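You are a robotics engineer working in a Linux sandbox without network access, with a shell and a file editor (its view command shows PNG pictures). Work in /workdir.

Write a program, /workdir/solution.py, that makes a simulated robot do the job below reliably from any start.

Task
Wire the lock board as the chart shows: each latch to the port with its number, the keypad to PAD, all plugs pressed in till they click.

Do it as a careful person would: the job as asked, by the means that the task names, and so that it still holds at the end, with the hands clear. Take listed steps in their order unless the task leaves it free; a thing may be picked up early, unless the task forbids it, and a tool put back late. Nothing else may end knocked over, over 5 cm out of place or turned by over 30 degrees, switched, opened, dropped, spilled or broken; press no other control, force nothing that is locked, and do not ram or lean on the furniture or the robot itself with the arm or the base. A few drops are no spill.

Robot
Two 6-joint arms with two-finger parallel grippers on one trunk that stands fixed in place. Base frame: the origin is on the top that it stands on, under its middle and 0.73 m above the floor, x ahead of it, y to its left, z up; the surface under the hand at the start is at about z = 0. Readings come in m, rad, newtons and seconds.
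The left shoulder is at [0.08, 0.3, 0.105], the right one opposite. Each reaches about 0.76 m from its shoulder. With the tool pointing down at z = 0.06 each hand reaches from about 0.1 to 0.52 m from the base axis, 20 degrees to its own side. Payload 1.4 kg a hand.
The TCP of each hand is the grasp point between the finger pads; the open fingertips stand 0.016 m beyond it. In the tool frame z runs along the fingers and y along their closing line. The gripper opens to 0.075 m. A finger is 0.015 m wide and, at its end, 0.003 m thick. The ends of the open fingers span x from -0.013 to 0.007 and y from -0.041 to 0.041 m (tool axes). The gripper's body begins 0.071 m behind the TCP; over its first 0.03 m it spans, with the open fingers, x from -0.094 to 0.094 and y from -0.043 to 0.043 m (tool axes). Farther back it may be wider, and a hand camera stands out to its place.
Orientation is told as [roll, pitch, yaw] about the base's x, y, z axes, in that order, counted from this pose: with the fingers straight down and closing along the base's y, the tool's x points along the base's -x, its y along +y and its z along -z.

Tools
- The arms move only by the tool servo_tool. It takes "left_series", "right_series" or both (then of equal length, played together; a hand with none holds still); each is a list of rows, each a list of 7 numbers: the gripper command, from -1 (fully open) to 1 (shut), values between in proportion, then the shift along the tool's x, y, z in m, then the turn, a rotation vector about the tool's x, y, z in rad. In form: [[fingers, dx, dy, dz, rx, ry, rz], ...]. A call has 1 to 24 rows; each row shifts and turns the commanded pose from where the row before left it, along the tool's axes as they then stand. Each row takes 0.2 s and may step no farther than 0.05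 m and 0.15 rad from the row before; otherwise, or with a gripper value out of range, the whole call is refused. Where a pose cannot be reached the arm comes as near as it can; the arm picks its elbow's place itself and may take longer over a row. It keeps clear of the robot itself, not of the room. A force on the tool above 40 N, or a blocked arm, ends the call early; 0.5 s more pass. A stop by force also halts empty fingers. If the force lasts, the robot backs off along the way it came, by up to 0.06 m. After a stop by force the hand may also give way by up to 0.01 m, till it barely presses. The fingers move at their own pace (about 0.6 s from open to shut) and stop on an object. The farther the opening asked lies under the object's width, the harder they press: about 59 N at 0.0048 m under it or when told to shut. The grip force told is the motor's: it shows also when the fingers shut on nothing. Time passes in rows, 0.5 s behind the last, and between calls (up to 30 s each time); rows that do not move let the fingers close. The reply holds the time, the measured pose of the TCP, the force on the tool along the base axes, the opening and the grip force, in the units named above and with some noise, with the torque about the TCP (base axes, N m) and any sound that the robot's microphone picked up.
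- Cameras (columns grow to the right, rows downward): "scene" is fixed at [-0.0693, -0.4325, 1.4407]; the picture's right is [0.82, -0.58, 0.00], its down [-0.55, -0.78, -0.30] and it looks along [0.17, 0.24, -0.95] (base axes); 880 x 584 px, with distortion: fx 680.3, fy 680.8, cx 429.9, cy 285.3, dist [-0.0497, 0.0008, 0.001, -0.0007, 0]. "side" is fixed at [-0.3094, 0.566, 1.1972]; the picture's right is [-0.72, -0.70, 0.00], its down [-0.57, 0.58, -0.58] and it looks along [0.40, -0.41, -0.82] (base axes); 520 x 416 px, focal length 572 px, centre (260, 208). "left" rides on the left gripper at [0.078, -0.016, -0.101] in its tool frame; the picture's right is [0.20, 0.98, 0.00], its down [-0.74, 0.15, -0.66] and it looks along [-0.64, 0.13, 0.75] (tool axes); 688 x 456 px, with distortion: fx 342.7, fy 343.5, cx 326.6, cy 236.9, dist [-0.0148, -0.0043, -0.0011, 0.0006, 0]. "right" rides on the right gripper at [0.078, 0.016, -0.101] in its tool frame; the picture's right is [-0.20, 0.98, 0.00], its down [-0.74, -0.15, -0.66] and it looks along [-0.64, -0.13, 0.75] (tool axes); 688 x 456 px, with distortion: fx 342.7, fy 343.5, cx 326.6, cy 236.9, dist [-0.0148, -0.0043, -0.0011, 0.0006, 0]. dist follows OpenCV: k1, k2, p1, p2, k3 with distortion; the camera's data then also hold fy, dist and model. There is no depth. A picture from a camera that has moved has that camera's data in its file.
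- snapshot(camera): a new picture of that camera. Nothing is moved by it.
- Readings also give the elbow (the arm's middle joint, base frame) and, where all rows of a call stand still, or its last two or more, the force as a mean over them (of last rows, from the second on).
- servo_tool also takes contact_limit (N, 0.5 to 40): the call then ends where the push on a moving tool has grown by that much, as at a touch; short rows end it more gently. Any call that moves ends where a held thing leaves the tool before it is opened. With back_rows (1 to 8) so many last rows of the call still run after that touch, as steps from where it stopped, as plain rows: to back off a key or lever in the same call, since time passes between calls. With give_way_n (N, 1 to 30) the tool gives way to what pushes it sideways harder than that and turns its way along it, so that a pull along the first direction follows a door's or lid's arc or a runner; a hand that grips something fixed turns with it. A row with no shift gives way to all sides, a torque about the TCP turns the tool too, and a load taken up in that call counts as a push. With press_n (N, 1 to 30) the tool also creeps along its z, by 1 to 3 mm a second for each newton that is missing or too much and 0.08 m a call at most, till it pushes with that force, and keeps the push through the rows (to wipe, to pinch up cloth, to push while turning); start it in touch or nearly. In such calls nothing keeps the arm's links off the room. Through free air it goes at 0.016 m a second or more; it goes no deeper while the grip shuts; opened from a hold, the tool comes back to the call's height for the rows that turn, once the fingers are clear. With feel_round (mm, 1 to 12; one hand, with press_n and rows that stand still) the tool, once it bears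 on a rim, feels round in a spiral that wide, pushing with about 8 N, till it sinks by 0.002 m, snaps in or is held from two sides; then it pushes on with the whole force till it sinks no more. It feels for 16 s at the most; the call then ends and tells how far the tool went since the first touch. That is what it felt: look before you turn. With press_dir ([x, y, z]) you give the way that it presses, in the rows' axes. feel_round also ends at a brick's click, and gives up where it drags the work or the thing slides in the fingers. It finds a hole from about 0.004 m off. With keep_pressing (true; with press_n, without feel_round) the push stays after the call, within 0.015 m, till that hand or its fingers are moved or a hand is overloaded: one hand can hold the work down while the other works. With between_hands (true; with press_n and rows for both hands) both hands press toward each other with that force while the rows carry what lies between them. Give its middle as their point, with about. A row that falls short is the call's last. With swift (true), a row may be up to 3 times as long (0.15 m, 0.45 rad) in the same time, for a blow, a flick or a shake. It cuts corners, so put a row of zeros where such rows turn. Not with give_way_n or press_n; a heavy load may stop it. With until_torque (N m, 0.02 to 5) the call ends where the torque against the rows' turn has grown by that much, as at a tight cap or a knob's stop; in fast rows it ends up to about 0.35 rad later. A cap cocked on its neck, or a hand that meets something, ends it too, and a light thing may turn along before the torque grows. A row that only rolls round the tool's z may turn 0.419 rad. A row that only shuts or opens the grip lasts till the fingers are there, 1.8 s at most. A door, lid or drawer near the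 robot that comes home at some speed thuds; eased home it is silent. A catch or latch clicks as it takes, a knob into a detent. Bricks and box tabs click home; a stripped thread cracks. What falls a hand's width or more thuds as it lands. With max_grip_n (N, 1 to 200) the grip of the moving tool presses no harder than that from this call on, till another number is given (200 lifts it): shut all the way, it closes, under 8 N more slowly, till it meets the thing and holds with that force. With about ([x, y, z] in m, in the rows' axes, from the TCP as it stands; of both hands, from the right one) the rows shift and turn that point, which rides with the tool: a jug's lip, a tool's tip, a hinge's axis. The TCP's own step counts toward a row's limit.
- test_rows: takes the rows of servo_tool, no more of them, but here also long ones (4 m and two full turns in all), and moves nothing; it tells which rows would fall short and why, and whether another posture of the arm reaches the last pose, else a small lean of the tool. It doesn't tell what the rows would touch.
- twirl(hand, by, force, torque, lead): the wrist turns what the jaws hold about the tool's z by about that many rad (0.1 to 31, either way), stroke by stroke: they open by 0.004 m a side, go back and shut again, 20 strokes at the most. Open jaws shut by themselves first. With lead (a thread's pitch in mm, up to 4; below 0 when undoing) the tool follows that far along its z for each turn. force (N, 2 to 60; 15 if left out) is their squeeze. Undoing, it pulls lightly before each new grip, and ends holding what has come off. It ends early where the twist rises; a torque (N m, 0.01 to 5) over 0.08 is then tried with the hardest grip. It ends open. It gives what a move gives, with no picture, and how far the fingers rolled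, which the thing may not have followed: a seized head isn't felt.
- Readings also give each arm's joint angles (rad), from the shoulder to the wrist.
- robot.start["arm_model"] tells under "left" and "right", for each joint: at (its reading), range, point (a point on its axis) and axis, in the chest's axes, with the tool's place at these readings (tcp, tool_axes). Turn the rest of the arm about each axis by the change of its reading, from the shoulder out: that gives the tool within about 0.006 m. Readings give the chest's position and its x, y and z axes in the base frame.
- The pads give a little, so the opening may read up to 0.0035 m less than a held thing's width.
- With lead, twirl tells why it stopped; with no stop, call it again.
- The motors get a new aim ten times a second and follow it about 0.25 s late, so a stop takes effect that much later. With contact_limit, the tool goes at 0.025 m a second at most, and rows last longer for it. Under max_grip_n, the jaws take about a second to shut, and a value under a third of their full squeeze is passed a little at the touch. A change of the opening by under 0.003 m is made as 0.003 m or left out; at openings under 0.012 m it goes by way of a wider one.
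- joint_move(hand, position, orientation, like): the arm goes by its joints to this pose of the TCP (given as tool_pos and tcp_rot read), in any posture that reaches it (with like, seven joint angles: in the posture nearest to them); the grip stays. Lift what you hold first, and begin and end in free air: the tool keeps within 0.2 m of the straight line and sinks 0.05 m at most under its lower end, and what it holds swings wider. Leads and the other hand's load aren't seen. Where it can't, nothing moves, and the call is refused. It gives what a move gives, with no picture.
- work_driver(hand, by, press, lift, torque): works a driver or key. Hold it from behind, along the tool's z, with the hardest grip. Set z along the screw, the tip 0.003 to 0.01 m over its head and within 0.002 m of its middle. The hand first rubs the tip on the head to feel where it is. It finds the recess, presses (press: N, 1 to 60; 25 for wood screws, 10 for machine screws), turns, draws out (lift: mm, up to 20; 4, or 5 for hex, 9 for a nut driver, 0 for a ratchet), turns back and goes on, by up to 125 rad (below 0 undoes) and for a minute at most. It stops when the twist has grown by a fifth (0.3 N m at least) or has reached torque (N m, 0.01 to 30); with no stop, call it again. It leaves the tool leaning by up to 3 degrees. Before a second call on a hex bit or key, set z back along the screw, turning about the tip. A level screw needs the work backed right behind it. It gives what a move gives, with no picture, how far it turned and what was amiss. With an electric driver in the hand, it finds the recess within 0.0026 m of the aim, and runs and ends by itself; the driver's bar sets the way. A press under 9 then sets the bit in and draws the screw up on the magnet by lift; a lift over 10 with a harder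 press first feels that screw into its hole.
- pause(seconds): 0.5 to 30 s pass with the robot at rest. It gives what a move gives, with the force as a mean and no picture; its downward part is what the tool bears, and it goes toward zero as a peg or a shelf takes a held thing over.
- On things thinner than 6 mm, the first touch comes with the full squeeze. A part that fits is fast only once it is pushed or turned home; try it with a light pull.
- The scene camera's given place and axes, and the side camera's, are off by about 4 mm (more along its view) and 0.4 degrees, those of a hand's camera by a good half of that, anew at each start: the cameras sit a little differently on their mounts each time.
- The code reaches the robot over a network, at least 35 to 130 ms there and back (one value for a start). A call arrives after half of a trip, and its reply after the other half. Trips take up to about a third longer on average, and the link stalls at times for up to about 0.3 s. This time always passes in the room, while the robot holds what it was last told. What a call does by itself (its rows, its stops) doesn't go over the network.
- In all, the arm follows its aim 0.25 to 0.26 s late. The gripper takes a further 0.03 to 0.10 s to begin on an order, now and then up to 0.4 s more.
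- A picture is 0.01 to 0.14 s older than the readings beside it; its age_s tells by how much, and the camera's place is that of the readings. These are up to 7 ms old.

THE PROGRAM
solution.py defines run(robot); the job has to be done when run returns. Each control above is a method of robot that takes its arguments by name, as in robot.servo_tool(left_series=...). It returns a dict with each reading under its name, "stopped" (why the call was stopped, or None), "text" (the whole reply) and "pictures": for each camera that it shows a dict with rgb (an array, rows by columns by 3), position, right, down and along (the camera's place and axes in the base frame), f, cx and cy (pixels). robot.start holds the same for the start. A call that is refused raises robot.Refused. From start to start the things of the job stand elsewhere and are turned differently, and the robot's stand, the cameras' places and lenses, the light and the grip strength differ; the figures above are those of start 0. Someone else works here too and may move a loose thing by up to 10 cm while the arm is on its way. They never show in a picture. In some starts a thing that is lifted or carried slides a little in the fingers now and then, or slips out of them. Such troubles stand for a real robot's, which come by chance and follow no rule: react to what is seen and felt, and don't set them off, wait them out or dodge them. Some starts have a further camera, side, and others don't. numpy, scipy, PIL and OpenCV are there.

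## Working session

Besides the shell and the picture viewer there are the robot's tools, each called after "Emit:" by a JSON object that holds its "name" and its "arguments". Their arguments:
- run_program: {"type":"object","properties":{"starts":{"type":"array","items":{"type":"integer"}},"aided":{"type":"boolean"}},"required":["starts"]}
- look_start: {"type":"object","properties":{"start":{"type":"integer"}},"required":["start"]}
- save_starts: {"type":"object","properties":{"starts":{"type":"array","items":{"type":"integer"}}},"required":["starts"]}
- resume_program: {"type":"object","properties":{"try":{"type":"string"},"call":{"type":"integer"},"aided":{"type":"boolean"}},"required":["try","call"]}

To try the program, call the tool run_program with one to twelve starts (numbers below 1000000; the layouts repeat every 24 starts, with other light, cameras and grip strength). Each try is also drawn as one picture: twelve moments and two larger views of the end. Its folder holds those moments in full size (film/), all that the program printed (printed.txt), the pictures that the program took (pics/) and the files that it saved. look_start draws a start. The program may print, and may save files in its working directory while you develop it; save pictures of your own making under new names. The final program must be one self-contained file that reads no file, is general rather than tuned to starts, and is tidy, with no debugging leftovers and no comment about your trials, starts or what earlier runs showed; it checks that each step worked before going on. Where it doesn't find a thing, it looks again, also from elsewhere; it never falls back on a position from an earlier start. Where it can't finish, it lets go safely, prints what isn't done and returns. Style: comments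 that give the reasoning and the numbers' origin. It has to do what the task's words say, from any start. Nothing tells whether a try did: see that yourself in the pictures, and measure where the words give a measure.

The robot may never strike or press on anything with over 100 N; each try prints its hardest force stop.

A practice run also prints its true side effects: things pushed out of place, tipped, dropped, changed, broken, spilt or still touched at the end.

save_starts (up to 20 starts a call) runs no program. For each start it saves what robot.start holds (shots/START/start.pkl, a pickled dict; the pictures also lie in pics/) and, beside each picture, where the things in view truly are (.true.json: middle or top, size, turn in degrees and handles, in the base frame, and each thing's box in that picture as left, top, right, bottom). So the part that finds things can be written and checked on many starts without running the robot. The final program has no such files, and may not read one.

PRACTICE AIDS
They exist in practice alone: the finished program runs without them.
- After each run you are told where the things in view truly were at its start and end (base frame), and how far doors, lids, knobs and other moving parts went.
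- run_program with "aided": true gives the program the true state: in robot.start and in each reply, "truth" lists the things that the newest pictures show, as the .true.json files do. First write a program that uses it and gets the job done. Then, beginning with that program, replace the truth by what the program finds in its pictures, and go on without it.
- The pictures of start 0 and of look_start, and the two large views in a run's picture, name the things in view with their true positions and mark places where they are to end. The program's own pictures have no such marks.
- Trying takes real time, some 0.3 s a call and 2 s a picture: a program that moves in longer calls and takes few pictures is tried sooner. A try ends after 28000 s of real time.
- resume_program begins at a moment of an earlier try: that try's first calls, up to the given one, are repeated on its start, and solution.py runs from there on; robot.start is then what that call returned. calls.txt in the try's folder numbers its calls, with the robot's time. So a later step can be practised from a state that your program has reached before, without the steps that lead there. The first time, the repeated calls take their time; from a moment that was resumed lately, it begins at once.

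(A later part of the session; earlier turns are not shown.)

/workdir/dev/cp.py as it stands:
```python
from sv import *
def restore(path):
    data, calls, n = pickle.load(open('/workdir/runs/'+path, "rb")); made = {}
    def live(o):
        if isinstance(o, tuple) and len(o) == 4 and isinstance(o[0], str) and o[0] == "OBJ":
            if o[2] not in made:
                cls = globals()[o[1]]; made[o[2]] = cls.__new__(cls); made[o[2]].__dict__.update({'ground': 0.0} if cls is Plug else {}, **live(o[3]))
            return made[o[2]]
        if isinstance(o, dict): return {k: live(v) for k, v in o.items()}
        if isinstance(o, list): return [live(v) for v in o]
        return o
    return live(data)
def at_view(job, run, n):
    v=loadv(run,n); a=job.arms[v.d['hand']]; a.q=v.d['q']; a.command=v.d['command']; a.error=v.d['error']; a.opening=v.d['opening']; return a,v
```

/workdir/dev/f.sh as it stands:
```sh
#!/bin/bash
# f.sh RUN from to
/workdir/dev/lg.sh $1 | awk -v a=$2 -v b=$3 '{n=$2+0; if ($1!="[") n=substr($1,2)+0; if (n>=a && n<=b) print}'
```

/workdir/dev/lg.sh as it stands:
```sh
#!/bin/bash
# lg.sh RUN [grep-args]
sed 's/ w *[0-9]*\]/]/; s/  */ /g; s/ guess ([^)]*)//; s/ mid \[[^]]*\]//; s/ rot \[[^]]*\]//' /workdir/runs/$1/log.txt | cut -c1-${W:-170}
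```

```bash
cd /workdir; W=200 dev/lg.sh 043_start70 | grep "CONNECT\|RECOVER\|!! .*stopped s\|pop\|LAY\|END\|trace\|INSERT\|RAISED\|best of" | awk '/CONNECT red latch 4/{p=1} p' | cut -c1-190 | head -150
```

```text
[ 236 371.9] === CONNECT red latch 4 port 4
[ 236 371.9] best of 3: 8.9 r[-249.2 -223.3 8.6] hd82 tl90 y0.0 q0.87 left [-249.9 -228.3 16. ] f82 t15 r0
[ 265 409.3] INSERT latch 4 (x-9.1 y-0.1 z14.2 a14) facing 75
[ 276 424.1] === CONNECT red port 4 latch 4
[ 281 433.4] trace [-210.6 -241.1 7.9] 0.35; [ -53.3 -146.9 8.7] 4.76; last [-192.1 -244. 3. ] zmax 80
[ 283 439.6] trace [-210.6 -241.8 6. ] 0.31; [ -51.3 -144.9 11.8] 3.27; [ -80.9 -140.7 31.5] 18.25; last [-191.5 -240.9 2.8] zmax 79
[ 283 439.6] END r[-210.6 -241.8 6. ] hd179 tl91 y0.0 q0.96
[ 283 439.6] best of 1: 10.4 r[-210.6 -241.8 6. ] hd179 tl91 y0.0 q0.96 left [-203.7 -241.8 14.4] f179 t26 r-0
[ 313 478.9] INSERT port 4 (x0.8 y-0.1 z6.8 a2) facing 75
[ 324 494.6] === CONNECT red latch 6 port 6
[ 324 494.6] best of 3: 5.9 r[ -80.9 -140.7 31.5] hd-61 tl72 y0.8 q0.74 left [ -84.3 -131.9 36.7] f129 t-45 r-28
[ 326 499.5] RECOVER <run_path>.Setback: the plug is no longer where it was
[ 329 503.2] === CONNECT red latch 6 port 6
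[ 329 503.2] best of 2: 9.1 r[ -72.5 -237.8 8.1] hd-27 tl89 y0.0 q0.88 right [ -75.9 -236.1 18.4] f-27 t4 r-0
[ 356 543.9] INSERT latch 6 (x-4.0 y-0.1 z13.8 a32) facing 195
[ 367 560.1] === CONNECT red port 6 latch 6
[ 372 568.8] trace last [-223.1 -85.6 148.7] zmax 178
[ 374 574.3] trace last [ 8.6 -62.2 40.7] zmax 159
[ 377 583.2] trace last [ -53. -136.6 15. ] zmax 85
[ 379 586.0] trace last [ -56.9 -131.4 14.1] zmax 85
[ 381 589.4] trace last [ -58.9 -130.4 9.8] zmax 85
[ 381 589.4] END None
[ 381 589.4] best of 0: inf
[ 381 589.4] LAYOUT latch 6 port 6
[ 381 589.4] best of 1: 1.4 r[ -98. -150. 31.] hd0 tl0 y0.0 q1.00 left [ -99. -146.4 39.9] f105 t-15 r0
[ 381 589.4] best of 1: 8.5 r[-260. -230. 9.] hd-154 tl90 y0.0 q1.00 left [-255.5 -227.8 16.5] f-154 t15 r0
[ 381 589.4] best of 1: 8.9 r[-220. -290. 9.] hd-131 tl90 y0.0 q1.00 left [-215.5 -284.9 17.4] f-131 t25 r0
[ 381 589.4] best of 1: 8.1 r[-180. -250. 9.] hd-129 tl90 y0.0 q1.00 left [-176.9 -246.2 16.5] f-129 t15 r0
[ 381 589.4] best of 1: 10.2 r[-160. -310. 9.] hd-111 tl90 y0.0 q1.00 left [-157.6 -305.7 16.5] f-125 t15 r-4
[ 381 589.4] best of 1: 9.8 r[-120. -270. 9.] hd-100 tl90 y0.0 q1.00 left [-118.4 -265.3 16.5] f-114 t15 r-4
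[ 381 589.4] best of 1: 11.9 r[-100. -330. 9.] hd-91 tl90 y0.0 q1.00 left [ -98.6 -324.9 18.5] f-118 t13 r-7
[ 381 589.4] best of 1: 11.9 r[ -60. -290. 9.] hd-75 tl90 y0.0 q1.00 left [ -61.8 -283.3 16. ] f105 t-15 r-0
[ 381 589.4] best of 1: 8.5 r[-220. -190. 9.] hd-162 tl90 y0.0 q1.00 left [-216.5 -188.8 17.2] f-162 t5 r0
[ 381 589.4] LAYING [-180. -250. 2.]
[ 393 620.6] !! servo_tool heard pop stopped None
[ 398 631.4] INSERT latch 6 (x-6.2 y0.0 z10.0 a19 n) facing 90
[ 409 649.3] === CONNECT red port 6 latch 6
[ 413 656.1] trace [-232.4 -272.4 8.6] 0.49; last [-136.4 -129.3 103.4] zmax 103
[ 415 659.0] trace [-233.6 -271.2 8.3] 0.56; last [-230.4 -270.3 -2.3] zmax 68
[ 417 665.2] trace [-232.7 -273.9 5.8] 5.21; last [-124.8 -122.6 35.9] zmax 140
[ 420 674.1] trace [ -92. -123.4 17.3] 1.29; [-9. 0.6 39.6] 1.31; [-232.5 -275.7 9.2] 3.96; last [101. 34.1 42.3] zmax 68
[ 422 678.2] trace [ -92. -123.4 17.3] 1.33; [-232.5 -275.7 9.2] 4.16; last [79.4 16.8 43.6] zmax 74
[ 422 678.2] END None
[ 422 678.2] best of 0: inf
[ 422 678.2] LAYOUT latch 6 port 6
[ 422 678.2] best of 1: 1.9 r[ -98. -150. 31.] hd0 tl0 y0.0 q1.00 right [ -98. -155.3 39.1] f-90 t-25 r0
[ 422 678.2] best of 1: 9.0 r[-240. -210. 9.] hd-157 tl90 y0.0 q1.00 left [-235.4 -208.1 16.5] f-157 t15 r0
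[ 422 678.2] best of 1: 10.7 r[-180. -310. 9.] hd-117 tl90 y0.0 q1.00 left [-177.2 -306. 16.5] f-131 t15 r-4
[ 422 678.2] best of 1: 8.8 r[-160. -250. 9.] hd-122 tl90 y0.0 q1.00 left [-157.4 -245.8 16.5] f-122 t15 r0
[ 422 678.2] best of 1: 12.1 r[-120. -330. 9.] hd-97 tl90 y0.0 q1.00 left [-118. -325. 18.5] f-124 t13 r-7
[ 422 678.2] best of 1: 11.3 r[-100. -270. 9.] hd-91 tl90 y0.0 q1.00 left [ -98.6 -264.9 18.5] f-118 t13 r-7
[ 422 678.2] best of 1: 12.8 r[ -60. -330. 9.] hd-78 tl90 y0.0 q1.00 left [ -62. -320.7 15.1] f102 t-35 r-0
[ 422 678.2] best of 1: 9.0 r[-180. -10. 9.] hd120 tl90 y0.0 q1.00 left [-177.2 -14.7 18.4] f120 t15 r0
[ 422 678.2] best of 1: 12.2 r[ -40. -270. 9.] hd-64 tl90 y0.0 q1.00 left [ -43. -263.8 16. ] f116 t-15 r-0
[ 422 678.2] LAYING [-160. -250. 2.]
[ 432 704.8] !! servo_tool heard pop stopped None
[ 437 714.2] INSERT latch 6 (x-2.1 y-0.2 z9.2 a24 n) facing 210
[ 450 735.3] === CONNECT red port 6 latch 6
[ 454 745.5] trace [-123.2 -225.6 13.6] 0.58; [-232.5 -275.7 9.2] 12.70; last [-120.2 -193.7 20.3] zmax 86
[ 456 750.1] trace [-123.1 -225.6 12.8] 0.41; last [-118.9 -197.2 37.6] zmax 87
[ 458 755.4] trace [-122.9 -225.3 12.1] 0.60; last [-120.5 -195.4 22.2] zmax 77
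[ 458 755.4] END r[-122.9 -225.3 12.1] hd-109 tl89 y0.0 q0.89
[ 458 755.4] best of 1: 9.7 r[-122.9 -225.3 12.1] hd-109 tl89 y0.0 q0.89 left [-120.3 -220.6 21.6] f-122 t14 r-2
[ 466 774.5] RECOVER <run_path>.Setback: the fingers hold no plug by its body
[ 469 778.2] === CONNECT red port 6 latch 6
[ 469 778.2] best of 0: inf
[ 469 778.2] LAYOUT latch 6 port 6
[ 469 778.2] best of 1: 1.4 r[ -98. -150. 31.] hd0 tl0 y0.0 q1.00 left [ -99.8 -146.8 39.9] f120 t-15 r0
[ 469 778.2] best of 1: 8.5 r[-260. -230. 9.] hd-154 tl90 y0.0 q1.00 left [-255.5 -227.8 16.5] f-154 t15 r0
[ 469 778.2] best of 1: 9.0 r[-220. -290. 9.] hd-131 tl90 y0.0 q1.00 left [-215.5 -284.9 17.4] f-131 t25 r0
[ 469 778.2] best of 1: 8.7 r[-180. -250. 9.] hd-129 tl90 y0.0 q1.00 left [-176.9 -246.2 16.5] f-129 t15 r0
[ 469 778.2] best of 1: 10.3 r[-160. -310. 9.] hd-111 tl90 y0.0 q1.00 left [-157.6 -305.7 16.5] f-125 t15 r-4
[ 469 778.2] best of 1: 11.1 r[-120. -270. 9.] hd-100 tl90 y0.0 q1.00 left [-118.4 -265.3 16.5] f-114 t15 r-4
[ 469 778.2] best of 1: 12.0 r[-100. -330. 9.] hd-91 tl90 y0.0 q1.00 left [ -98.6 -324.9 18.5] f-118 t13 r-7
[ 469 778.2] best of 1: 12.0 r[ -60. -290. 9.] hd-75 tl90 y0.0 q1.00 left [ -61.8 -283.3 16. ] f105 t-15 r-0
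[ 469 778.2] best of 1: 8.5 r[-220. -190. 9.] hd-162 tl90 y0.0 q1.00 left [-216.5 -188.8 17.2] f-162 t5 r0
[ 469 778.2] LAYING [-260. -230. 2.]
[ 479 811.4] !! servo_tool heard pop stopped None
[ 484 821.8] INSERT latch 6 (x2.2 y-0.3 z8.1 a14) facing 60
[ 495 838.0] === CONNECT red port 6 latch 6
[ 499 842.3] trace [-188.4 -258. 6.9] 0.47; last [-139.9 -233. 4.2] zmax 82
[ 501 848.4] trace [-189.3 -257.4 8.2] 10.14; last [ 20.6 -303.2 178.7] zmax 179
[ 505 861.3] trace [-189.3 -257.4 8.2] 7.17; last [-51.4 -25.8 173.7] zmax 181
[ 507 864.5] trace [-188.2 -257.4 8.1] 0.80; last [17.3 87.4 22.6] zmax 82
[ 510 872.6] trace [-187.7 -256.8 9.2] 1.56; last [18.5 83.3 20.6] zmax 82
[ 510 872.6] END None
[ 510 872.6] best of 0: inf
[ 510 872.6] LAYOUT latch 6 port 6
[ 510 872.6] best of 1: 1.8 r[ -98. -150. 31.] hd0 tl0 y0.0 q1.00 right [-100.7 -154.6 39.1] f-120 t-25 r0
[ 510 872.6] best of 1: 9.0 r[-260. -230. 9.] hd-154 tl90 y0.0 q1.00 left [-255.5 -227.8 16.5] f-154 t15 r0
[ 510 872.6] best of 1: 10.7 r[-160. -310. 9.] hd-111 tl90 y0.0 q1.00 left [-157.6 -305.7 16.5] f-125 t15 r-4
[ 510 872.6] best of 1: 10.4 r[-120. -270. 9.] hd-100 tl90 y0.0 q1.00 left [-118.4 -265.3 16.5] f-114 t15 r-4
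[ 510 872.6] best of 1: 12.5 r[-100. -330. 9.] hd-91 tl90 y0.0 q1.00 left [ -98.6 -324.9 18.5] f-118 t13 r-7
[ 510 872.6] best of 1: 12.5 r[ -60. -290. 9.] hd-75 tl90 y0.0 q1.00 left [ -61.8 -283.3 16. ] f105 t-15 r-0
[ 510 872.6] best of 1: 9.4 r[-220. -290. 9.] hd-131 tl90 y0.0 q1.00 left [-215.5 -284.9 17.4] f-131 t25 r0
[ 510 872.6] best of 1: 9.0 r[-220. -190. 9.] hd-162 tl90 y0.0 q1.00 left [-216.5 -188.8 17.2] f-162 t5 r0
[ 510 872.6] best of 1: 10.2 r[-180. -230. 9.] hd-136 tl90 y0.0 q1.00 left [-177.2 -227.3 19.2] f-136 t5 r0
[ 510 872.6] LAYING [-260. -230. 2.]
[ 521 905.3] !! servo_tool heard pop stopped None
[ 526 915.6] INSERT latch 6 (x3.9 y0.2 z7.6 a22) facing 270
[ 537 932.4] === CONNECT red port 6 latch 6
[ 541 940.3] trace [-209.9 -206.1 9. ] 8.84; last [ -4. -330.5 173.4] zmax 178
[ 543 947.4] trace [-209.8 -207.7 10.5] 15.55; last [ 65.1 -248.6 180.8] zmax 181
[ 545 950.5] trace [-209.8 -207.7 10.5] 6.65; last [-262.1 -337.3 149.3] zmax 149
[ 547 954.7] trace [-208.6 -208.4 10.7] 17.75; last [-181. -325.1 171.9] zmax 181
[ 549 960.8] trace [-209. -206.5 11.4] 7.75; last [-194. -195.1 115.4] zmax 181
[ 549 960.8] END None
[ 549 960.8] best of 0: inf
[ 549 960.8] LAYOUT latch 6 port 6
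[ 549 960.8] best of 1: 1.9 r[ -98. -150. 31.] hd0 tl0 y0.0 q1.00 right [ -98. -155.3 39.1] f-90 t-25 r0
[ 549 960.8] best of 1: 9.2 r[-240. -270. 9.] hd-140 tl90 y0.0 q1.00 left [-234.8 -265.6 17.4] f-140 t25 r0
[ 549 960.8] best of 1: 10.3 r[-200. -310. 9.] hd-123 tl90 y0.0 q1.00 left [-196.3 -304.3 17.4] f-123 t25 r0
[ 549 960.8] best of 1: 9.4 r[-160. -270. 9.] hd-117 tl90 y0.0 q1.00 left [-157.7 -265.6 16.5] f-117 t15 r0
[ 549 960.8] best of 1: 12.0 r[-140. -330. 9.] hd-103 tl90 y0.0 q1.00 left [-137.5 -325.3 18.5] f-130 t13 r-7
[ 549 960.8] best of 1: 11.6 r[-100. -290. 9.] hd-91 tl90 y0.0 q1.00 left [ -98.6 -284.9 18.5] f-118 t13 r-7
[ 549 960.8] best of 1: 12.8 r[ -60. -330. 9.] hd-78 tl90 y0.0 q1.00 left [ -62. -320.7 15.1] f102 t-35 r-0
[ 549 960.8] best of 1: 9.9 r[-240. -210. 9.] hd-157 tl90 y0.0 q1.00 left [-235.2 -208.7 16.5] f-171 t15 r-4
[ 549 960.8] best of 1: 8.7 r[-180. -10. 9.] hd120 tl90 y0.0 q1.00 left [-177.2 -14.7 18.4] f120 t15 r0
[ 549 960.8] LAYING [-240. -270. 2.]
[ 558 995.2] RECOVER <run_path>.Setback: the fingers hold no plug by its body
[ 561 998.9] === CONNECT red port 6 latch 6
[ 565 1006.7] trace [-209.9 -206. 8.7] 9.27; last [ -6.3 -337.6 173.8] zmax 180
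[ 567 1013.6] trace [-210. -207.6 10.4] 16.87; last [ 94.7 -242.5 179.4] zmax 180
[ 569 1017.0] trace [-210. -207.6 10.4] 6.36; last [-266.6 -335.6 158.5] zmax 159
[ 571 1021.2] trace [-208.9 -208.2 10.5] 1.70; [-78.4 -69.8 9.3] 34.65; last [-193. -145.1 15.5] zmax 88
[ 573 1025.3] trace [-206. -210.2 12.2] 3.83; last [27.1 67.8 52.4] zmax 88
[ 573 1025.3] END None
[ 573 1025.3] best of 0: inf
[ 573 1025.3] LAYOUT latch 6 port 6
[ 573 1025.3] best of 1: 2.0 r[ -98. -150. 31.] hd0 tl0 y0.0 q1.00 left [ -98. -146.3 39.9] f90 t-15 r0
[ 573 1025.3] best of 1: 9.2 r[-240. -270. 9.] hd-140 tl90 y0.0 q1.00 left [-234.8 -265.6 17.4] f-140 t25 r0
[ 573 1025.3] best of 1: 10.3 r[-200. -310. 9.] hd-123 tl90 y0.0 q1.00 left [-196.3 -304.3 17.4] f-123 t25 r0
[ 573 1025.3] best of 1: 9.4 r[-160. -270. 9.] hd-117 tl90 y0.0 q1.00 left [-157.7 -265.6 16.5] f-117 t15 r0
[ 573 1025.3] best of 1: 12.0 r[-140. -330. 9.] hd-103 tl90 y0.0 q1.00 left [-137.5 -325.3 18.5] f-130 t13 r-7
[ 573 1025.3] best of 1: 11.6 r[-100. -290. 9.] hd-91 tl90 y0.0 q1.00 left [ -98.6 -284.9 18.5] f-118 t13 r-7
[ 573 1025.3] best of 1: 12.8 r[ -60. -330. 9.] hd-78 tl90 y0.0 q1.00 left [ -62. -320.7 15.1] f102 t-35 r-0
[ 573 1025.3] best of 1: 10.4 r[-240. -210. 9.] hd-157 tl90 y0.0 q1.00 left [-236.4 -209.3 17.2] f-171 t5 r-1
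[ 573 1025.3] best of 1: 8.7 r[-180. -10. 9.] hd120 tl90 y0.0 q1.00 left [-177.2 -14.7 18.4] f120 t15 r0
[ 573 1025.3] LAYING [-240. -270. 2.]
[ 585 1066.8] !! servo_tool heard pop stopped None
[ 586 1067.6] RECOVER <run_path>.Setback: the fingers hold no plug by its body
[ 592 1073.7] === CONNECT red latch 6 port 6
[ 594 1076.6] best of 2: 8.2 r[-107.2 -187.1 29.8] hd82 tl82 y0.9 q0.75 left [-112.2 -192.1 37.9] f87 t15 r30
[ 625 1116.9] INSERT latch 6 (x-4.5 y-0.2 z6.5 a23) facing 150
[ 636 1133.5] === CONNECT red port 6 latch 6
[ 636 1133.5] best of 0: inf
[ 636 1133.5] LAYOUT latch 6 port 6
[ 636 1133.5] best of 1: 1.4 r[ -98. -150. 31.] hd0 tl0 y0.0 q1.00 left [-101.2 -148.2 39.9] f150 t-15 r0
[ 636 1133.5] best of 1: 8.7 r[-240. -270. 9.] hd-140 tl90 y0.0 q1.00 left [-234.8 -265.6 17.4] f-140 t25 r0
[ 636 1133.5] best of 1: 9.8 r[-200. -310. 9.] hd-123 tl90 y0.0 q1.00 left [-196.3 -304.3 17.4] f-123 t25 r0
```

```bash
cd /workdir/dev; W=220 ./f.sh 043_start70 537 549 | grep -v "best of\|hang"; cat sv.py | head -60; cat cordsim.py; cat cordset.py
```

```text
[ 537 932.4] === CONNECT red port 6 latch 6
[ 539 937.9] v161 right [-125. -240.3 180. ] f120 t44 r-1 marks 16 d[0.3 0.7 0.3] 
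[ 539 937.9] plugs (0.1s) r[-208.7 -206.5 10.3] hd-107 tl85 y0.2 q0.81
[ 541 940.3] v162 right [-164.3 -174.2 160.4] f119 t15 r-1 marks 15 d[ 1.2 -0.9 -0.5] 
[ 541 940.3] plugs (0.6s) r[-209.9 -206.1 9. ] hd-109 tl90 y0.0 q0.78
[ 541 940.3] trace [-209.9 -206.1 9. ] 8.84; last [ -4. -330.5 173.4] zmax 178
[ 543 947.4] v163 right [-221.9 -305.1 181.6] f-119 t-30 r0 marks 17 d[-0.9 0.3 -0.3] 
[ 543 947.4] plugs (0.1s) r[-209.8 -207.7 10.5] hd-107 tl81 y0.2 q0.85
[ 543 947.4] trace [-209.8 -207.7 10.5] 15.55; last [ 65.1 -248.6 180.8] zmax 181
[ 545 950.5] v164 right [-158.5 -273.6 175. ] f-150 t-30 r-0 marks 19 d[-1.1 1.4 0.5] 
[ 545 950.5] plugs (0.3s) r[ 54.5 -153.2 34.8] hd-153 tl51 y0.2 q0.75; r[ 14.7 -59.5 34.8] hd-93 tl54 y0.4 q0.43
[ 545 950.5] trace [-209.8 -207.7 10.5] 6.65; last [-262.1 -337.3 149.3] zmax 149
[ 547 954.7] v165 right [-139.4 -297.2 151.2] f-90 t-29 r1 marks 21 d[-0.5 0.6 1.1] 
[ 547 954.7] plugs (0.5s) r[-208.6 -208.4 10.7] hd-106 tl85 y0.2 q0.85; r[-76.8 -64.5 8.1] hd73 tl90 y1.0 q0.52
[ 547 954.7] trace [-208.6 -208.4 10.7] 17.75; last [-181. -325.1 171.9] zmax 181
[ 549 960.8] v166 right [-192.9 -249.3 127.1] f-0 t29 r1 marks 11 d[ 1. -2.4 -2.4] 
[ 549 960.8] plugs (0.1s) r[-209. -206.5 11.4] hd-107 tl82 y0.7 q0.82
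[ 549 960.8] trace [-209. -206.5 11.4] 7.75; last [-194. -195.1 115.4] zmax 181
[ 549 960.8] END None
[ 549 960.8] LAYOUT latch 6 port 6
[ 549 960.8] LAYING [-240. -270. 2.]
# show saved views: sv.py RUN n n n [crop]
from env import *
def loadv(run,n):
    d=pickle.load(open(glob.glob(f'/workdir/runs/{run}/v/{n:03d}.pkl')[0],'rb')); v=View.__new__(View)
    v.rgb=cv2.imdecode(d['png'],1); v.K,v.dist,v.R,v.t=d['K'],d['dist'],d['R'],d['t']; v.f=v.K[0,0]; v.cues={}; v.d=d
    v.free=np.ones(v.rgb.shape[:2],np.float32)
    for polygon in finger_outlines(v,d['mount'],d['opening']): cv2.fillConvexPoly(v.free,np.round(polygon).astype(np.int32),0.0)
    v.free[355:]=0
    return v
def crop(v,k=2.5):
    im=cv2.resize(logshow(v.rgb)[120:310,250:420],None,fx=k,fy=k,interpolation=cv2.INTER_CUBIC); return im
if __name__=='__main__':
    run=sys.argv[1]; c='crop' in sys.argv; ims=[]
    for n in [int(a) for a in sys.argv[2:] if a!='crop']:
        v=loadv(run,n); im=crop(v) if c else v.rgb[:370,:,::-1].copy()
        cv2.putText(im,str(n),(5,20),0,.7,(0,255,255),2); ims.append(im)
    grid(ims,4 if c else 2)
# replay follow_cord with the recorded views
import sys,re
from cp import *
S=pickle.load(open(sys.argv[1],'rb'))
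class Out(Exception): pass
for s in S:
    job=restore(f"{s['run']}/cp{s['call']:04d}.pkl"); seq=iter(s['steps']); used=[0]
    def look_at(*a):
        n=next(seq,None)
        if n is None: raise Out
        used[0]+=1; return loadv(s['run'],n[0])
    job.look_at=look_at
    anchor=[p for p in job.room.seated.values() if norm(p.place-s['anchor'][1][1])<0.001][0]
    try:
        e=job.follow_cord(anchor); r='none' if e is None else 'same' if s['end'] is not None and norm(e.place-s['end'])<0.015 else 'OTHER'
    except Out: r='more'
    print(r,len(s['steps']),used[0],s['run'],s['call'],s['socket'],flush=True)
# replay follow_cord's looks: candidates and views per trace call
import sys,glob,re
from cp import *
out=[]
for run in sys.argv[2:]:
    L=open(f'/workdir/runs/{run}/log.txt').read()
    for b in re.split(r'(?m)^(?=.*=== CONNECT)',L)[1:]:
        m=re.match(r'\[ *(\d+) .*=== CONNECT (red|blue) (latch \d|port \d|PAD|keypad) (latch \d|port \d|PAD|keypad)',b)
        if not m or '  END ' not in b or 'END seated' in b.split('  END ')[0]: continue
        head,tail=b.split('  END ',1)
        e=re.match(r'[rb]\[([^\]]*)\]',tail)
        job=restore(f'{run}/cp{int(m[1]):04d}.pkl')
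        if m[4] not in job.room.seated: continue
        anchor=job.room.seated[m[4]]
        end=job.room.plate.point(*(np.array(e[1].split(),float)-[0,0,18])) if e else None
        vs=[int(x) for x in re.findall(r' v(\d+) ',head)]
        stale=list(job.room.loose); steps=[]
        for n in vs:
            v=loadv(run,n); job.remember(v,anchor.kind,anchor.place,0.36)
            steps.append((n,[(p.kind,p.pose,p.quality,p in stale) for p in job.room.loose if p.kind==anchor.kind and norm(p.place-anchor.place)<0.34]))
        out.append(dict(run=run,call=int(m[1]),anchor=(anchor.kind,anchor.pose),source=anchor.source,plate=(*job.room.plate.origin[:2],job.room.plate.yaw),end=end,steps=steps,
            spares=[p.place for p in job.spares if p.kind==anchor.kind],socket=m[3],tries=job.tries[m[3]],spots=[p for k,p in job.spots if k==anchor.kind]))
pickle.dump(out,open(sys.argv[1],'wb')); print(len(out))
```

```bash
cd /workdir/dev; python3 sv.py 043_start70 161 162 163 164 165 166
```

```text
(no output)
```

View /workdir/dev/t.png

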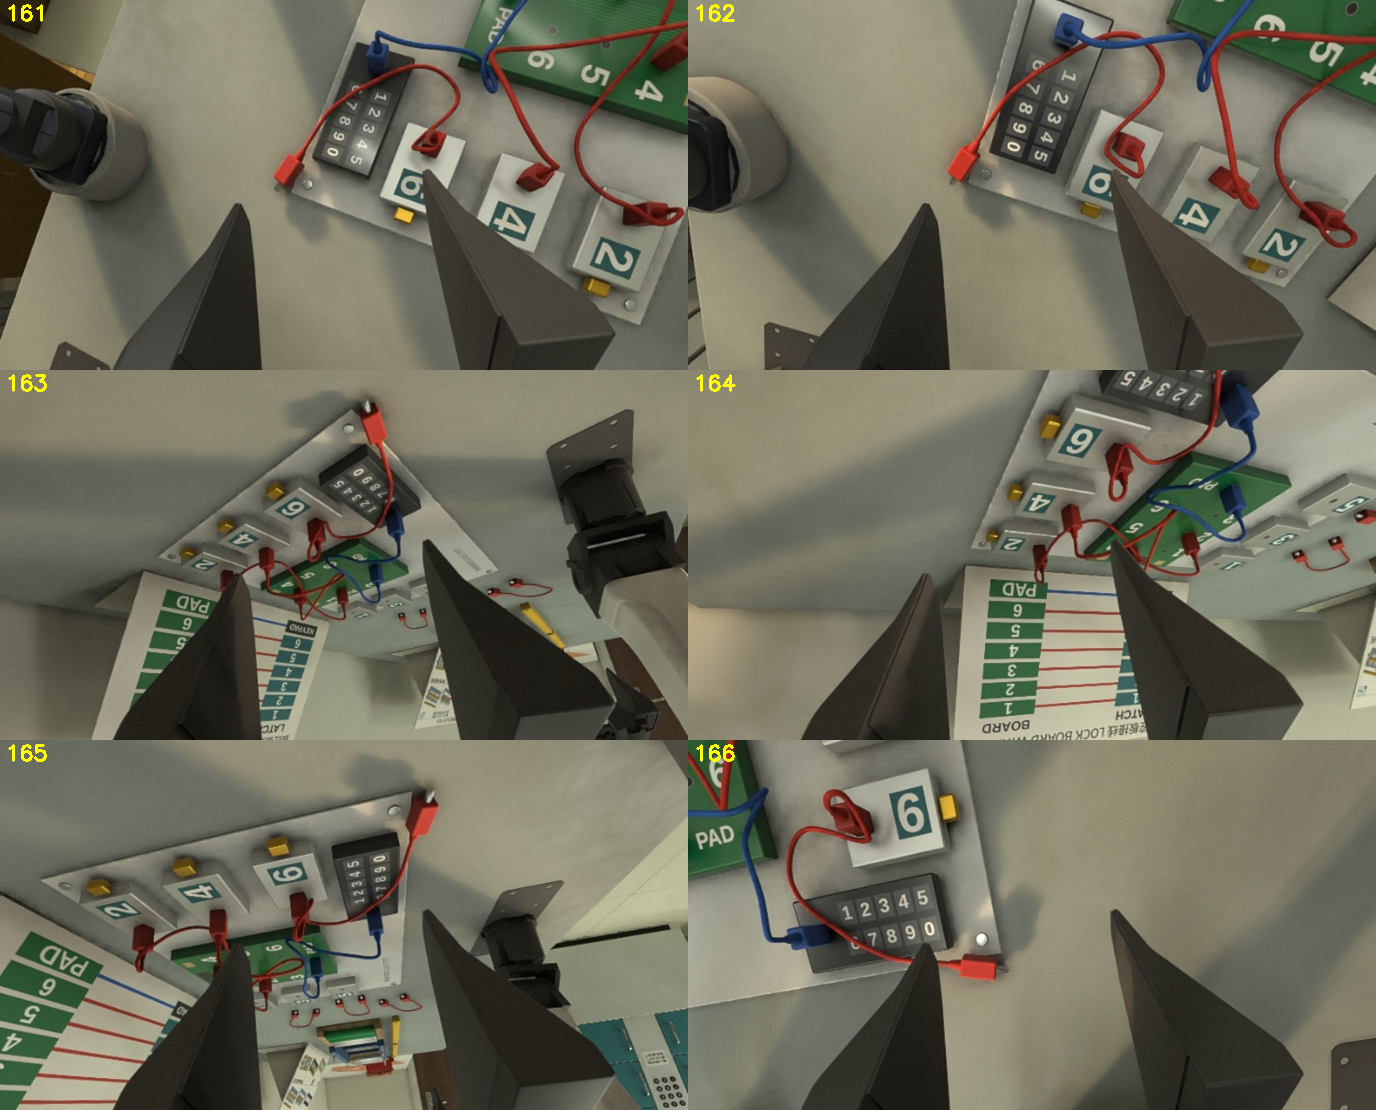

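```bash
cd /workdir; for r in 72 73 78; do echo "##### $r"; W=200 dev/lg.sh 043_start$r | grep "CONNECT\|RECOVER\|!! .*stopped s\|pop\|LAYING\|END\|trace\|RAISED" | sed 's/<run_path>.Setback: //; s/ last .*//; s/=== CONNECT/=/' | cut -c1-130 | awk '/CONNECT|= red/{n++} {print}' > /tmp/o$r.txt; wc -l /tmp/o$r.txt; done; cat /tmp/o73.txt | tail -95
```

```text
##### 72
101 /tmp/o72.txt
##### 73
71 /tmp/o73.txt
##### 78
95 /tmp/o78.txt
[ 3 6.3] = blue keypad PAD
[ 44 71.2] = blue PAD keypad
[ 51 86.8] trace [-124.9 -224.6 11.9] 0.67;
[ 51 86.8] END b[-124.9 -224.6 11.9] hd-130 tl87 y0.7 q0.89
[ 51 86.8] LAYING [-160. 50. 2.]
[ 61 108.2] !! servo_tool heard pop stopped None
[ 79 138.9] = blue PAD keypad
[ 83 145.9] trace [-95.4 93.3 13.8] 0.41;
[ 83 145.9] END b[-95.4 93.3 13.8] hd107 tl77 y0.2 q0.92
[ 132 213.1] = red latch 2 port 2
[ 171 274.1] = red port 2 latch 2
[ 175 281.2] trace [ -65.1 -248.1 8. ] 0.35;
[ 175 281.2] END r[ -65.1 -248.1 8. ] hd178 tl90 y0.0 q0.94
[ 206 324.1] !! servo_tool heard snap stopped stopped in row 6 (left hand): the force on the tool passed its limit at 40 N (the re
[ 211 329.4] = red latch 4 port 4
[ 246 379.8] = red port 4 latch 4
[ 251 388.6] trace [-184.9 -233.9 8.6] 0.32;
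[ 251 388.6] END r[-184.9 -233.9 8.6] hd-174 tl90 y1.0 q0.83
[ 286 437.0] = red latch 6 port 6
[ 343 515.6] = red port 6 latch 6
[ 347 522.0] trace [ -57.3 -168.1 12.3] 0.95;
[ 347 522.0] END r[ -57.3 -168.1 12.3] hd-53 tl75 y0.1 q0.70
[ 347 522.0] LAYING [-180. -250. 2.]
[ 357 552.3] !! servo_tool heard pop stopped None
[ 358 553.1] RECOVER the fingers hold no plug by its body
[ 364 559.0] = red latch 6 port 6
[ 389 610.4] LAYING [-180. -250. 2.]
[ 418 663.9] = red port 6 latch 6
[ 422 672.0] trace [-163. -246.2 7.6] 0.54; [-124.1 -117.8 25.8] 2.04;
[ 424 676.7] trace [-163.5 -245.6 7.8] 0.47;
[ 426 680.7] trace [-162.8 -246.6 6.8] 0.31; [-130.4 -121.1 31.1] 14.71;
[ 426 680.7] END r[-162.8 -246.6 6.8] hd-180 tl89 y1.0 q0.82
[ 465 732.0] = red latch 1 port 1
[ 511 802.4] = red port 1 latch 1
[ 515 808.1] trace [-69.5 250.2 7.9] 0.34;
[ 515 808.1] END r[-69.5 250.2 7.9] hd180 tl90 y0.0 q0.95
[ 553 861.3] = red latch 3 port 3
[ 561 880.5] RECOVER the plug is no longer where it was
[ 564 884.5] = red latch 3 port 3
[ 597 930.2] = red port 3 latch 3
[ 601 937.5] trace [ 28.6 237.3 8.9] 0.81;
[ 601 937.5] END r[ 28.6 237.3 8.9] hd20 tl87 y1.0 q0.87
[ 647 1003.1] = red latch 5 port 5
[ 671 1059.4] RECOVER the plug is no longer where it was
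[ 674 1063.2] = red latch 5 port 5
[ 700 1119.1] RECOVER no red lead is in reach for latch 5
[ 703 1124.4] = red latch 5 port 5
[ 731 1185.2] RECOVER no red lead is in reach for latch 5
[ 734 1188.9] = red latch 5 port 5
[ 751 1221.0] RECOVER the fingers hold no plug by its body
[ 754 1224.7] = red port 5 latch 5
[ 779 1278.8] RECOVER the plug is no longer where it was
[ 782 1282.9] = red port 5 latch 5
[ 784 1286.5] RECOVER the plug is no longer where it was
[ 787 1291.5] = red port 5 latch 5
[ 808 1336.2] RECOVER the plug can't be taken as it lies
[ 811 1340.5] = red port 5 latch 5
[ 813 1345.0] RECOVER the plug is no longer where it was
[ 816 1348.4] = red latch 5 port 5
[ 848 1416.2] RECOVER the plug is no longer where it was
[ 851 1420.3] = red latch 5 port 5
[ 853 1423.9] RECOVER the plug is no longer where it was
[ 856 1427.3] = red latch 5 port 5
[ 880 1468.3] RECOVER the plug is no longer where it was
[ 883 1471.7] = red latch 5 port 5
[ 911 1523.8] RECOVER no red lead is in reach for latch 5
[ 914 1527.5] = red port 5 latch 5
[ 930 1563.2] RECOVER the plug is no longer where it was
[ 933 1567.0] = red port 5 latch 5
[ 951 1607.1] RECOVER (last) the plug is no longer where it was
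[ 951 1607.1] END seated ['keypad', 'PAD', 'latch 2', 'port 2', 'latch 4', 'port 4', 'latch 6', 'port 6', 'latch 1', 'port 1', 'la
```

```bash
cd /workdir; W=230 dev/f.sh 043_start73 647 704 | sed 's/ marks.*//' | cut -c1-230 | head -90; python3 -c "
from PIL import Image
im=Image.open('runs/043_start73/film.png'); print(im.size)"; ls runs/043_start73/film | head -20
```

```text
[ 647 1003.1] === CONNECT red latch 5 port 5
[ 647 1003.1] best of 1: inf
[ 651 1010.1] v182 left [-33.7 124.1 161.2] f-180 t-15 r-0
[ 651 1010.1] plugs (0.4s) 
[ 653 1014.4] v183 left [ -79.6 -101.4 175. ] f-90 t29 r1
[ 653 1014.4] plugs (0.4s) r[ -57.9 -170. 7.8] hd-57 tl90 y0.0 q0.62; r[-126.6 -118.2 14.8] hd-58 tl70 y0.4 q0.47
[ 655 1016.4] v184 left [-162.3 -79.1 126.3] f-90 t30 r-0
[ 655 1016.4] plugs (1.1s) r[ -56.2 -169.5 8. ] hd-57 tl90 y0.0 q0.53; r[-123.7 -118.2 12.5] hd-57 tl82 y0.8 q0.46
[ 657 1019.9] v185 left [ 71. -156.3 154.5] f-90 t45 r1
[ 657 1019.9] plugs (0.5s) r[-140.1 -119.5 12.6] hd-24 tl101 y0.7 q0.50
[ 657 1019.9] best of 1: inf
[ 659 1025.6] v186 left [-214.3 292.6 133.4] f0 t15 r1
[ 659 1025.6] plugs (0.0s) 
[ 659 1025.6] best of 1: inf
[ 661 1031.8] v187 left [-70.1 239.6 161.4] f-150 t-14 r0
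[ 661 1031.8] plugs (0.0s) 
[ 661 1031.8] best of 1: inf
[ 663 1035.1] v188 left [-191.5 378.5 163.1] f-90 t-15 r-0
[ 663 1035.1] plugs (0.0s) 
[ 663 1035.1] best of 1: inf
[ 665 1040.3] v189 left [-112.5 475.9 204.4] f-0 t46 r-1
[ 665 1040.3] plugs (0.0s) 
[ 665 1040.3] best of 1: inf
[ 667 1047.0] v190 left [-145.2 -210.7 156.1] f-119 t45 r0
[ 667 1047.0] plugs (0.3s) r[ -58.6 -165.7 9.7] hd-60 tl90 y0.0 q0.52
[ 667 1047.0] best of 1: inf
[ 669 1053.7] v191 left [ -93.6 -159.3 164.7] f120 t-30 r-0
[ 669 1053.7] plugs (1.6s) r[ -63.8 -162.4 23.3] hd5 tl14 y0.1 q0.62; r[ 120.4 -265.5 11.6] hd-37 tl81 y0.5 q0.56; r[ 107.2 -255.9 15.5] hd-37 tl124 y0.7 q0.43; r[ 118.7 -246.3 10.5] hd-77 tl90 y0.8 q0.40
[ 669 1053.7] best of 1: 8.0 r[ -63.8 -162.4 23.3] hd5 tl14 y0.1 q0.62 left [ -69. -164.4 31.2] f-166 t-27 r5
[ 671 1059.4] v192 left [ -91.1 -176.4 78.6] f-166 t-28 r5
[ 671 1059.4] plugs (0.2s) 
[ 671 1059.4] RECOVER <run_path>.Setback: the plug is no longer where it was
[ 674 1063.2] === CONNECT red latch 5 port 5
[ 674 1063.2] best of 0: inf
[ 678 1070.6] v193 left [-31.8 121.9 161.8] f-180 t-15 r0
[ 678 1070.6] plugs (0.3s) 
[ 680 1074.8] v194 left [ -76.6 -100.7 174.4] f-90 t30 r0
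[ 680 1074.8] plugs (0.7s) r[ -57.9 -170.1 7.5] hd-57 tl90 y0.0 q0.58; r[-126.7 -118.2 14.9] hd-57 tl71 y0.4 q0.45
[ 682 1077.1] v195 left [-160.8 -79.3 124.8] f-90 t30 r0
[ 682 1077.1] plugs (0.8s) r[ -56.2 -169.6 8.3] hd-57 tl90 y0.0 q0.55; r[-123.5 -118.3 12.5] hd-57 tl99 y0.6 q0.46
[ 684 1080.7] v196 left [ 73.8 -186.9 155.6] f-90 t44 r0
[ 684 1080.7] plugs (0.3s) r[-114.4 -147.3 29.4] hd-15 tl103 y1.0 q0.47; r[-140.8 -142.2 14.4] hd143 tl122 y0.8 q0.44
[ 684 1080.7] best of 0: inf
[ 686 1085.5] v197 left [-213.7 294.3 134. ] f-0 t15 r0
[ 686 1085.5] plugs (0.0s) 
[ 686 1085.5] best of 0: inf
[ 688 1090.9] v198 left [-71. 240.6 161.7] f-150 t-14 r0
[ 688 1090.9] plugs (0.0s) 
[ 688 1090.9] best of 0: inf
[ 690 1093.6] v199 left [-191.8 378.2 163.2] f-90 t-15 r-0
[ 690 1093.6] plugs (0.0s) 
[ 690 1093.6] best of 0: inf
[ 692 1098.0] v200 left [-113.8 475.1 204.7] f-0 t46 r-1
[ 692 1098.0] plugs (0.0s) 
[ 692 1098.0] best of 0: inf
[ 694 1103.8] v201 left [-145. -211.2 155.1] f-120 t45 r0
[ 694 1103.8] plugs (0.3s) r[ -59.7 -166.2 15. ] hd-53 tl68 y0.5 q0.55
[ 694 1103.8] best of 0: inf
[ 696 1109.1] v202 left [ -93. -158.9 164.6] f120 t-29 r-1
[ 696 1109.1] plugs (2.0s) r[ 101.7 -227.4 9.9] hd134 tl86 y1.0 q0.61; r[ 123.1 -263.9 12.4] hd-58 tl77 y0.9 q0.59; r[ -57.2 -169.6 12.8] hd-57 tl71 y0.0 q0.52; r[ 109.8 -257.1 15.6] hd-36 tl121 y0.7 q0.46
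[ 696 1109.1] best of 1: inf
[ 698 1114.8] v203 left [-212. -301.1 166.2] f90 t-31 r0
[ 698 1114.8] plugs (0.0s) 
[ 698 1114.8] best of 1: inf
[ 700 1119.1] v204 left [-146.7 -392.5 166.4] f150 t-31 r-0
[ 700 1119.1] plugs (0.0s) 
[ 700 1119.1] best of 1: inf
[ 700 1119.1] RECOVER <run_path>.Setback: no red lead is in reach for latch 5
[ 703 1124.4] === CONNECT red latch 5 port 5
[ 703 1124.4] best of 1: inf
(1280, 1000)
00_0s.png
01_51s.png
02_109s.png
03_209s.png
04_341s.png
05_522s.png
06_747s.png
07_920s.png
08_1067s.png
09_1233s.png
10_1433s.png
11_1607s.png
```

View /workdir/runs/043_start73/film.png

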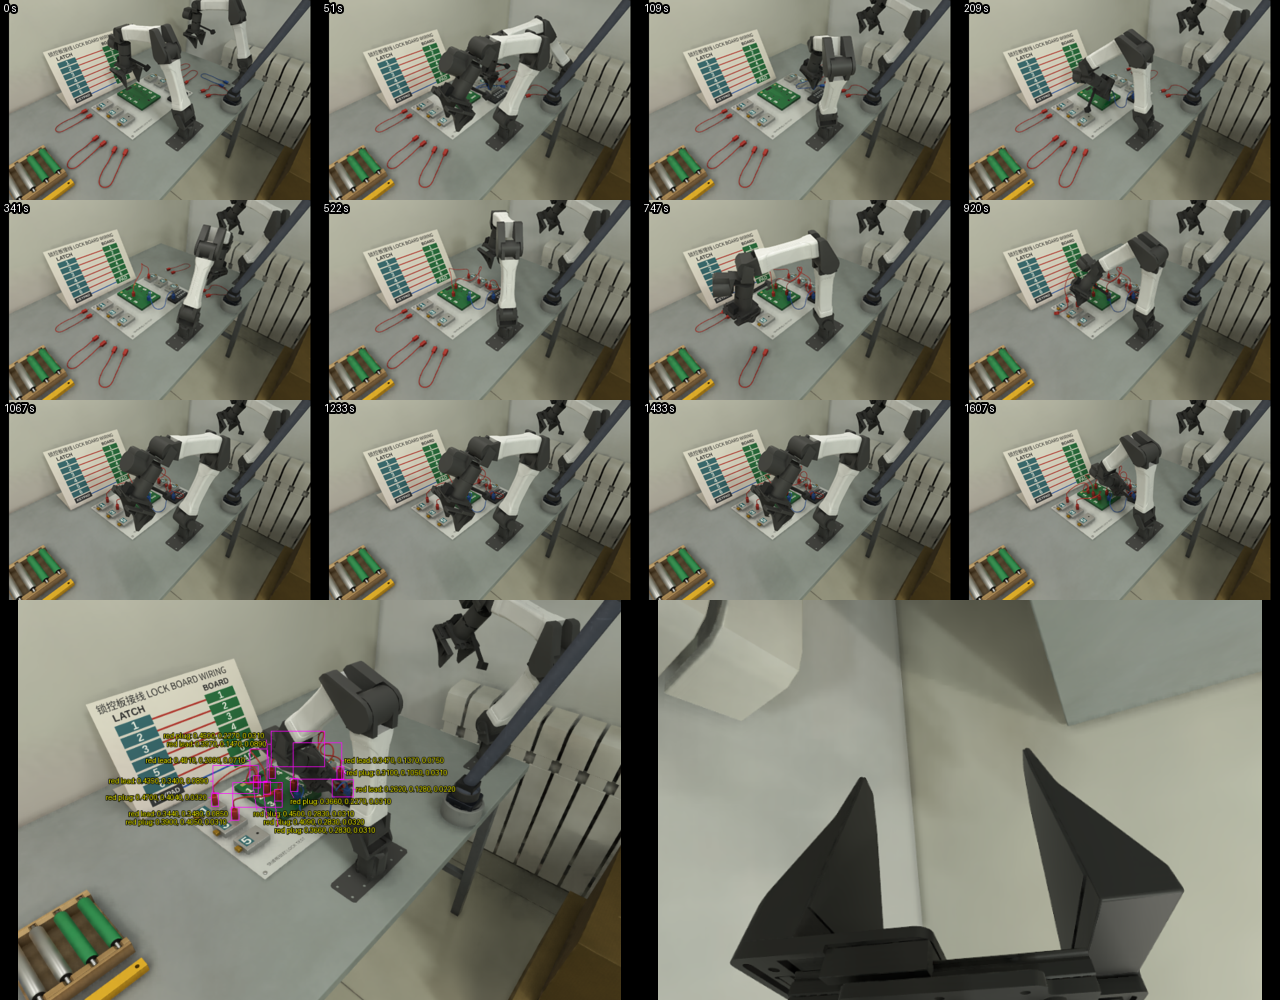

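```bash
cd /workdir; W=200 dev/f.sh 043_start73 347 364 | grep -v "best of\|hang" | sed 's/ marks.*//' | cut -c1-200; echo; W=200 dev/f.sh 043_start70 549 560 | grep -v "best of\|hang" | sed 's/ marks.*//' | cut -c1-200;  W=200 dev/f.sh 043_start70 574 590 | grep -v "best of\|hang" | sed 's/ marks.*//' | cut -c1-200; echo; tail -62 /tmp/o78.txt
```

```text
[ 347 522.0] v98 left [ -91.2 -196.4 151.9] f-180 t-15 r1
[ 347 522.0] plugs (0.6s) r[ -57.3 -168.1 12.3] hd-53 tl75 y0.1 q0.70; r[ 138. -127.5 11.5] hd-67 tl77 y0.2 q0.42
[ 347 522.0] trace [ -57.3 -168.1 12.3] 0.95; last [ -9.9 -198.9 -0.7] zmax 101
[ 347 522.0] END r[ -57.3 -168.1 12.3] hd-53 tl75 y0.1 q0.70
[ 347 522.0] LAYOUT latch 6 port 6
[ 347 522.0] LAYING [-180. -250. 2.]
[ 349 538.5] v99 left [-112.1 -141.2 92.6] f150 t-15 r0
[ 349 538.5] track r[ -98. -150. 31.] hd0 tl0 y0.0 q1.00 
[ 349 538.5] grasp 1.3 [-101.2 -148.2 39.9] f150 t-15 r0 (x-1.3 y0.0 z9.5 a15) 0.032
[ 351 540.4] v100 left [-106.9 -147.2 57. ] f150 t-14 r-0
[ 351 540.4] track r[ -98. -150. 31.] hd0 tl0 y0.0 q1.00 TRUE[-107.9 -153. 29.3] hd-30 tl0
[ 352 541.9] settled off [0.7 0.1 0.6]
[ 357 552.3] !! servo_tool heard pop stopped None
[ 357 552.3] bear [ 0. 0. 10.] aim [ -98. -150. 21.] got [ -89. -155. 40.6] F [-1.2 2.9 -3.3]
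[ 358 553.1] bad grip 0.0147 0.015608474576271186
[ 358 553.1] RECOVER <run_path>.Setback: the fingers hold no plug by its body
[ 364 559.0] === CONNECT red latch 6 port 6

[ 549 960.8] v166 right [-192.9 -249.3 127.1] f-0 t29 r1
[ 549 960.8] plugs (0.1s) r[-209. -206.5 11.4] hd-107 tl82 y0.7 q0.82
[ 549 960.8] trace [-209. -206.5 11.4] 7.75; last [-194. -195.1 115.4] zmax 181
[ 549 960.8] END None
[ 549 960.8] LAYOUT latch 6 port 6
[ 549 960.8] LAYING [-240. -270. 2.]
[ 551 982.1] v167 right [ -99.2 -177.9 91.4] f-90 t-25 r-0
[ 551 982.1] track r[ -98. -150. 31.] hd0 tl0 y0.0 q1.00 TRUE[-114.8 -147.1 30.8] hd90 tl1
[ 551 982.1] grasp 1.7 [ -98. -155.3 39.1] f-90 t-25 r0 (x-1.4 y0.0 z9.6 a25) 0.032
[ 553 984.0] v168 right [ -95.2 -165.8 56.5] f-90 t-25 r-0
[ 553 984.0] track r[ -98. -150. 31.] hd0 tl0 y0.0 q1.00 TRUE[-114.9 -147. 30.8] hd90 tl1
[ 554 985.6] settled off [ 0.2 -0.5 -1.9]
[ 558 995.2] bad grip 0.0153 0.01623220338983051
[ 558 995.2] RECOVER <run_path>.Setback: the fingers hold no plug by its body
[ 577 1053.5] v175 left [ -98.8 -130.9 90.9] f90 t-15 r1
[ 577 1053.5] track r[ -98. -150. 31.] hd0 tl0 y0.0 q1.00 TRUE[ -90.4 -148.5 28.9] hd89 tl1
[ 577 1053.5] grasp 1.3 [ -98. -146.3 39.9] f90 t-15 r0 (x-1.3 y0.0 z9.5 a15) 0.032
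[ 579 1055.3] v176 left [ -97.7 -141.3 56.2] f90 t-15 r0
[ 579 1055.3] track r[ -98. -150. 31.] hd0 tl0 y0.0 q1.00 TRUE[ -90.4 -148.5 28.8] hd89 tl1
[ 580 1056.8] settled off [-0.5 0. -1.4]
[ 585 1066.8] !! servo_tool heard pop stopped None
[ 585 1066.8] bear [ 0. 0. 10.] aim [ -98. -150. 21.] got [ -83.8 -157.3 40.5] F [ 0.6 -1.1 -1.8]
[ 586 1067.6] bad grip 0.0151 0.01603220338983051
[ 586 1067.6] RECOVER <run_path>.Setback: the fingers hold no plug by its body

[ 559 872.9] trace [ 34.8 232.9 7.8] 0.63;
[ 559 872.9] END r[ 34.8 232.9 7.8] hd152 tl90 y0.0 q0.78
[ 598 928.8] = red latch 3 port 3
[ 629 971.1] !! servo_tool heard snap stopped stopped in row 6 (left hand): the force on the tool passed its limit at 40 N (the re
[ 634 976.4] = red port 3 latch 3
[ 639 984.7] trace [-194. 215.5 10.8] 0.56;
[ 639 984.7] END r[-194. 215.5 10.8] hd-170 tl89 y0.0 q0.89
[ 646 999.5] RECOVER the fingers hold no plug by its body
[ 649 1003.0] = red port 3 latch 3
[ 653 1008.9] trace [-194.1 215.4 10.2] 0.53;
[ 653 1008.9] END r[-194.1 215.4 10.2] hd-170 tl89 y0.0 q0.88
[ 660 1022.6] RECOVER the fingers hold no plug by its body
[ 664 1026.9] = red port 3 latch 3
[ 668 1032.5] trace [-194. 215.5 10.6] 0.53;
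[ 668 1032.5] END r[-194. 215.5 10.6] hd-170 tl89 y0.0 q0.89
[ 668 1032.5] LAYING [-140. 270. 2.]
[ 678 1061.8] !! servo_tool heard pop stopped None
[ 694 1088.7] = red port 3 latch 3
[ 694 1088.7] LAYING [-140. 270. 2.]
[ 704 1119.3] !! servo_tool heard pop stopped None
[ 705 1120.1] RECOVER the fingers hold no plug by its body
[ 711 1125.9] = red latch 3 port 3
[ 751 1178.3] = red port 3 latch 3
[ 755 1186.1] trace [ -2.2 169.2 26.1] 0.98;
[ 755 1186.1] END r[ -2.2 169.2 26.1] hd93 tl90 y0.0 q0.61
[ 762 1199.6] RECOVER the plug is no longer where it was
[ 765 1203.1] = red port 3 latch 3
[ 769 1209.9] trace
[ 771 1214.0] trace
[ 773 1217.2] trace
[ 775 1221.1] trace
[ 777 1224.2] trace
[ 777 1224.2] END None
[ 777 1224.2] LAYING [-60. 270. 2.]
[ 789 1257.6] !! servo_tool heard pop stopped None
[ 805 1287.6] = red port 3 latch 3
[ 809 1295.2] trace [ 0.7 303.8 14.6] 1.07;
[ 811 1297.9] trace [ 0.7 303.8 14.6] 1.07;
[ 811 1297.9] END r[ 0.7 303.8 14.6] hd146 tl115 y0.6 q0.68
[ 818 1311.5] RECOVER the plug is no longer where it was
[ 821 1315.6] = red port 3 latch 3
[ 821 1315.6] LAYING [-60. 270. 2.]
[ 831 1341.9] !! servo_tool heard pop stopped None
[ 847 1368.5] = red port 3 latch 3
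[ 851 1376.7] trace
[ 853 1382.4] trace [-17.8 338.7 10.3] 46.49;
[ 853 1382.4] END r[-17.8 338.7 10.3] hd-26 tl89 y0.0 q0.69
[ 866 1406.2] RECOVER the left arm does not reach
[ 872 1412.5] = red port 3 latch 3
[ 876 1418.9] trace [-11.4 343.2 11.9] 1.39;
[ 876 1418.9] END r[-11.4 343.2 11.9] hd0 tl84 y0.9 q0.67
[ 884 1434.0] RECOVER the fingers hold no plug by its body
[ 887 1437.5] = red port 3 latch 3
[ 891 1444.7] trace
[ 893 1447.4] trace [ 1.8 354.6 9.2] 47.60;
[ 893 1447.4] END r[ 1.8 354.6 9.2] hd-12 tl90 y0.0 q0.73
[ 907 1475.2] !! servo_tool heard None stopped stopped in row 3 (left hand): the held thing left the tool; the commanded pose is n
[ 908 1476.0] RECOVER the left arm was stopped: stopped in row 3 (left hand): the held thing left the tool; the commanded pose is 
[ 911 1479.3] = red port 3 latch 3
[ 911 1479.3] LAYING [-140. 270. 2.]
[ 921 1508.8] !! servo_tool heard pop stopped None
[ 943 1546.0] END seated ['keypad', 'PAD', 'latch 2', 'port 2', 'latch 4', 'port 4', 'latch 6', 'port 6', 'latch 1', 'port 1', 'la
```

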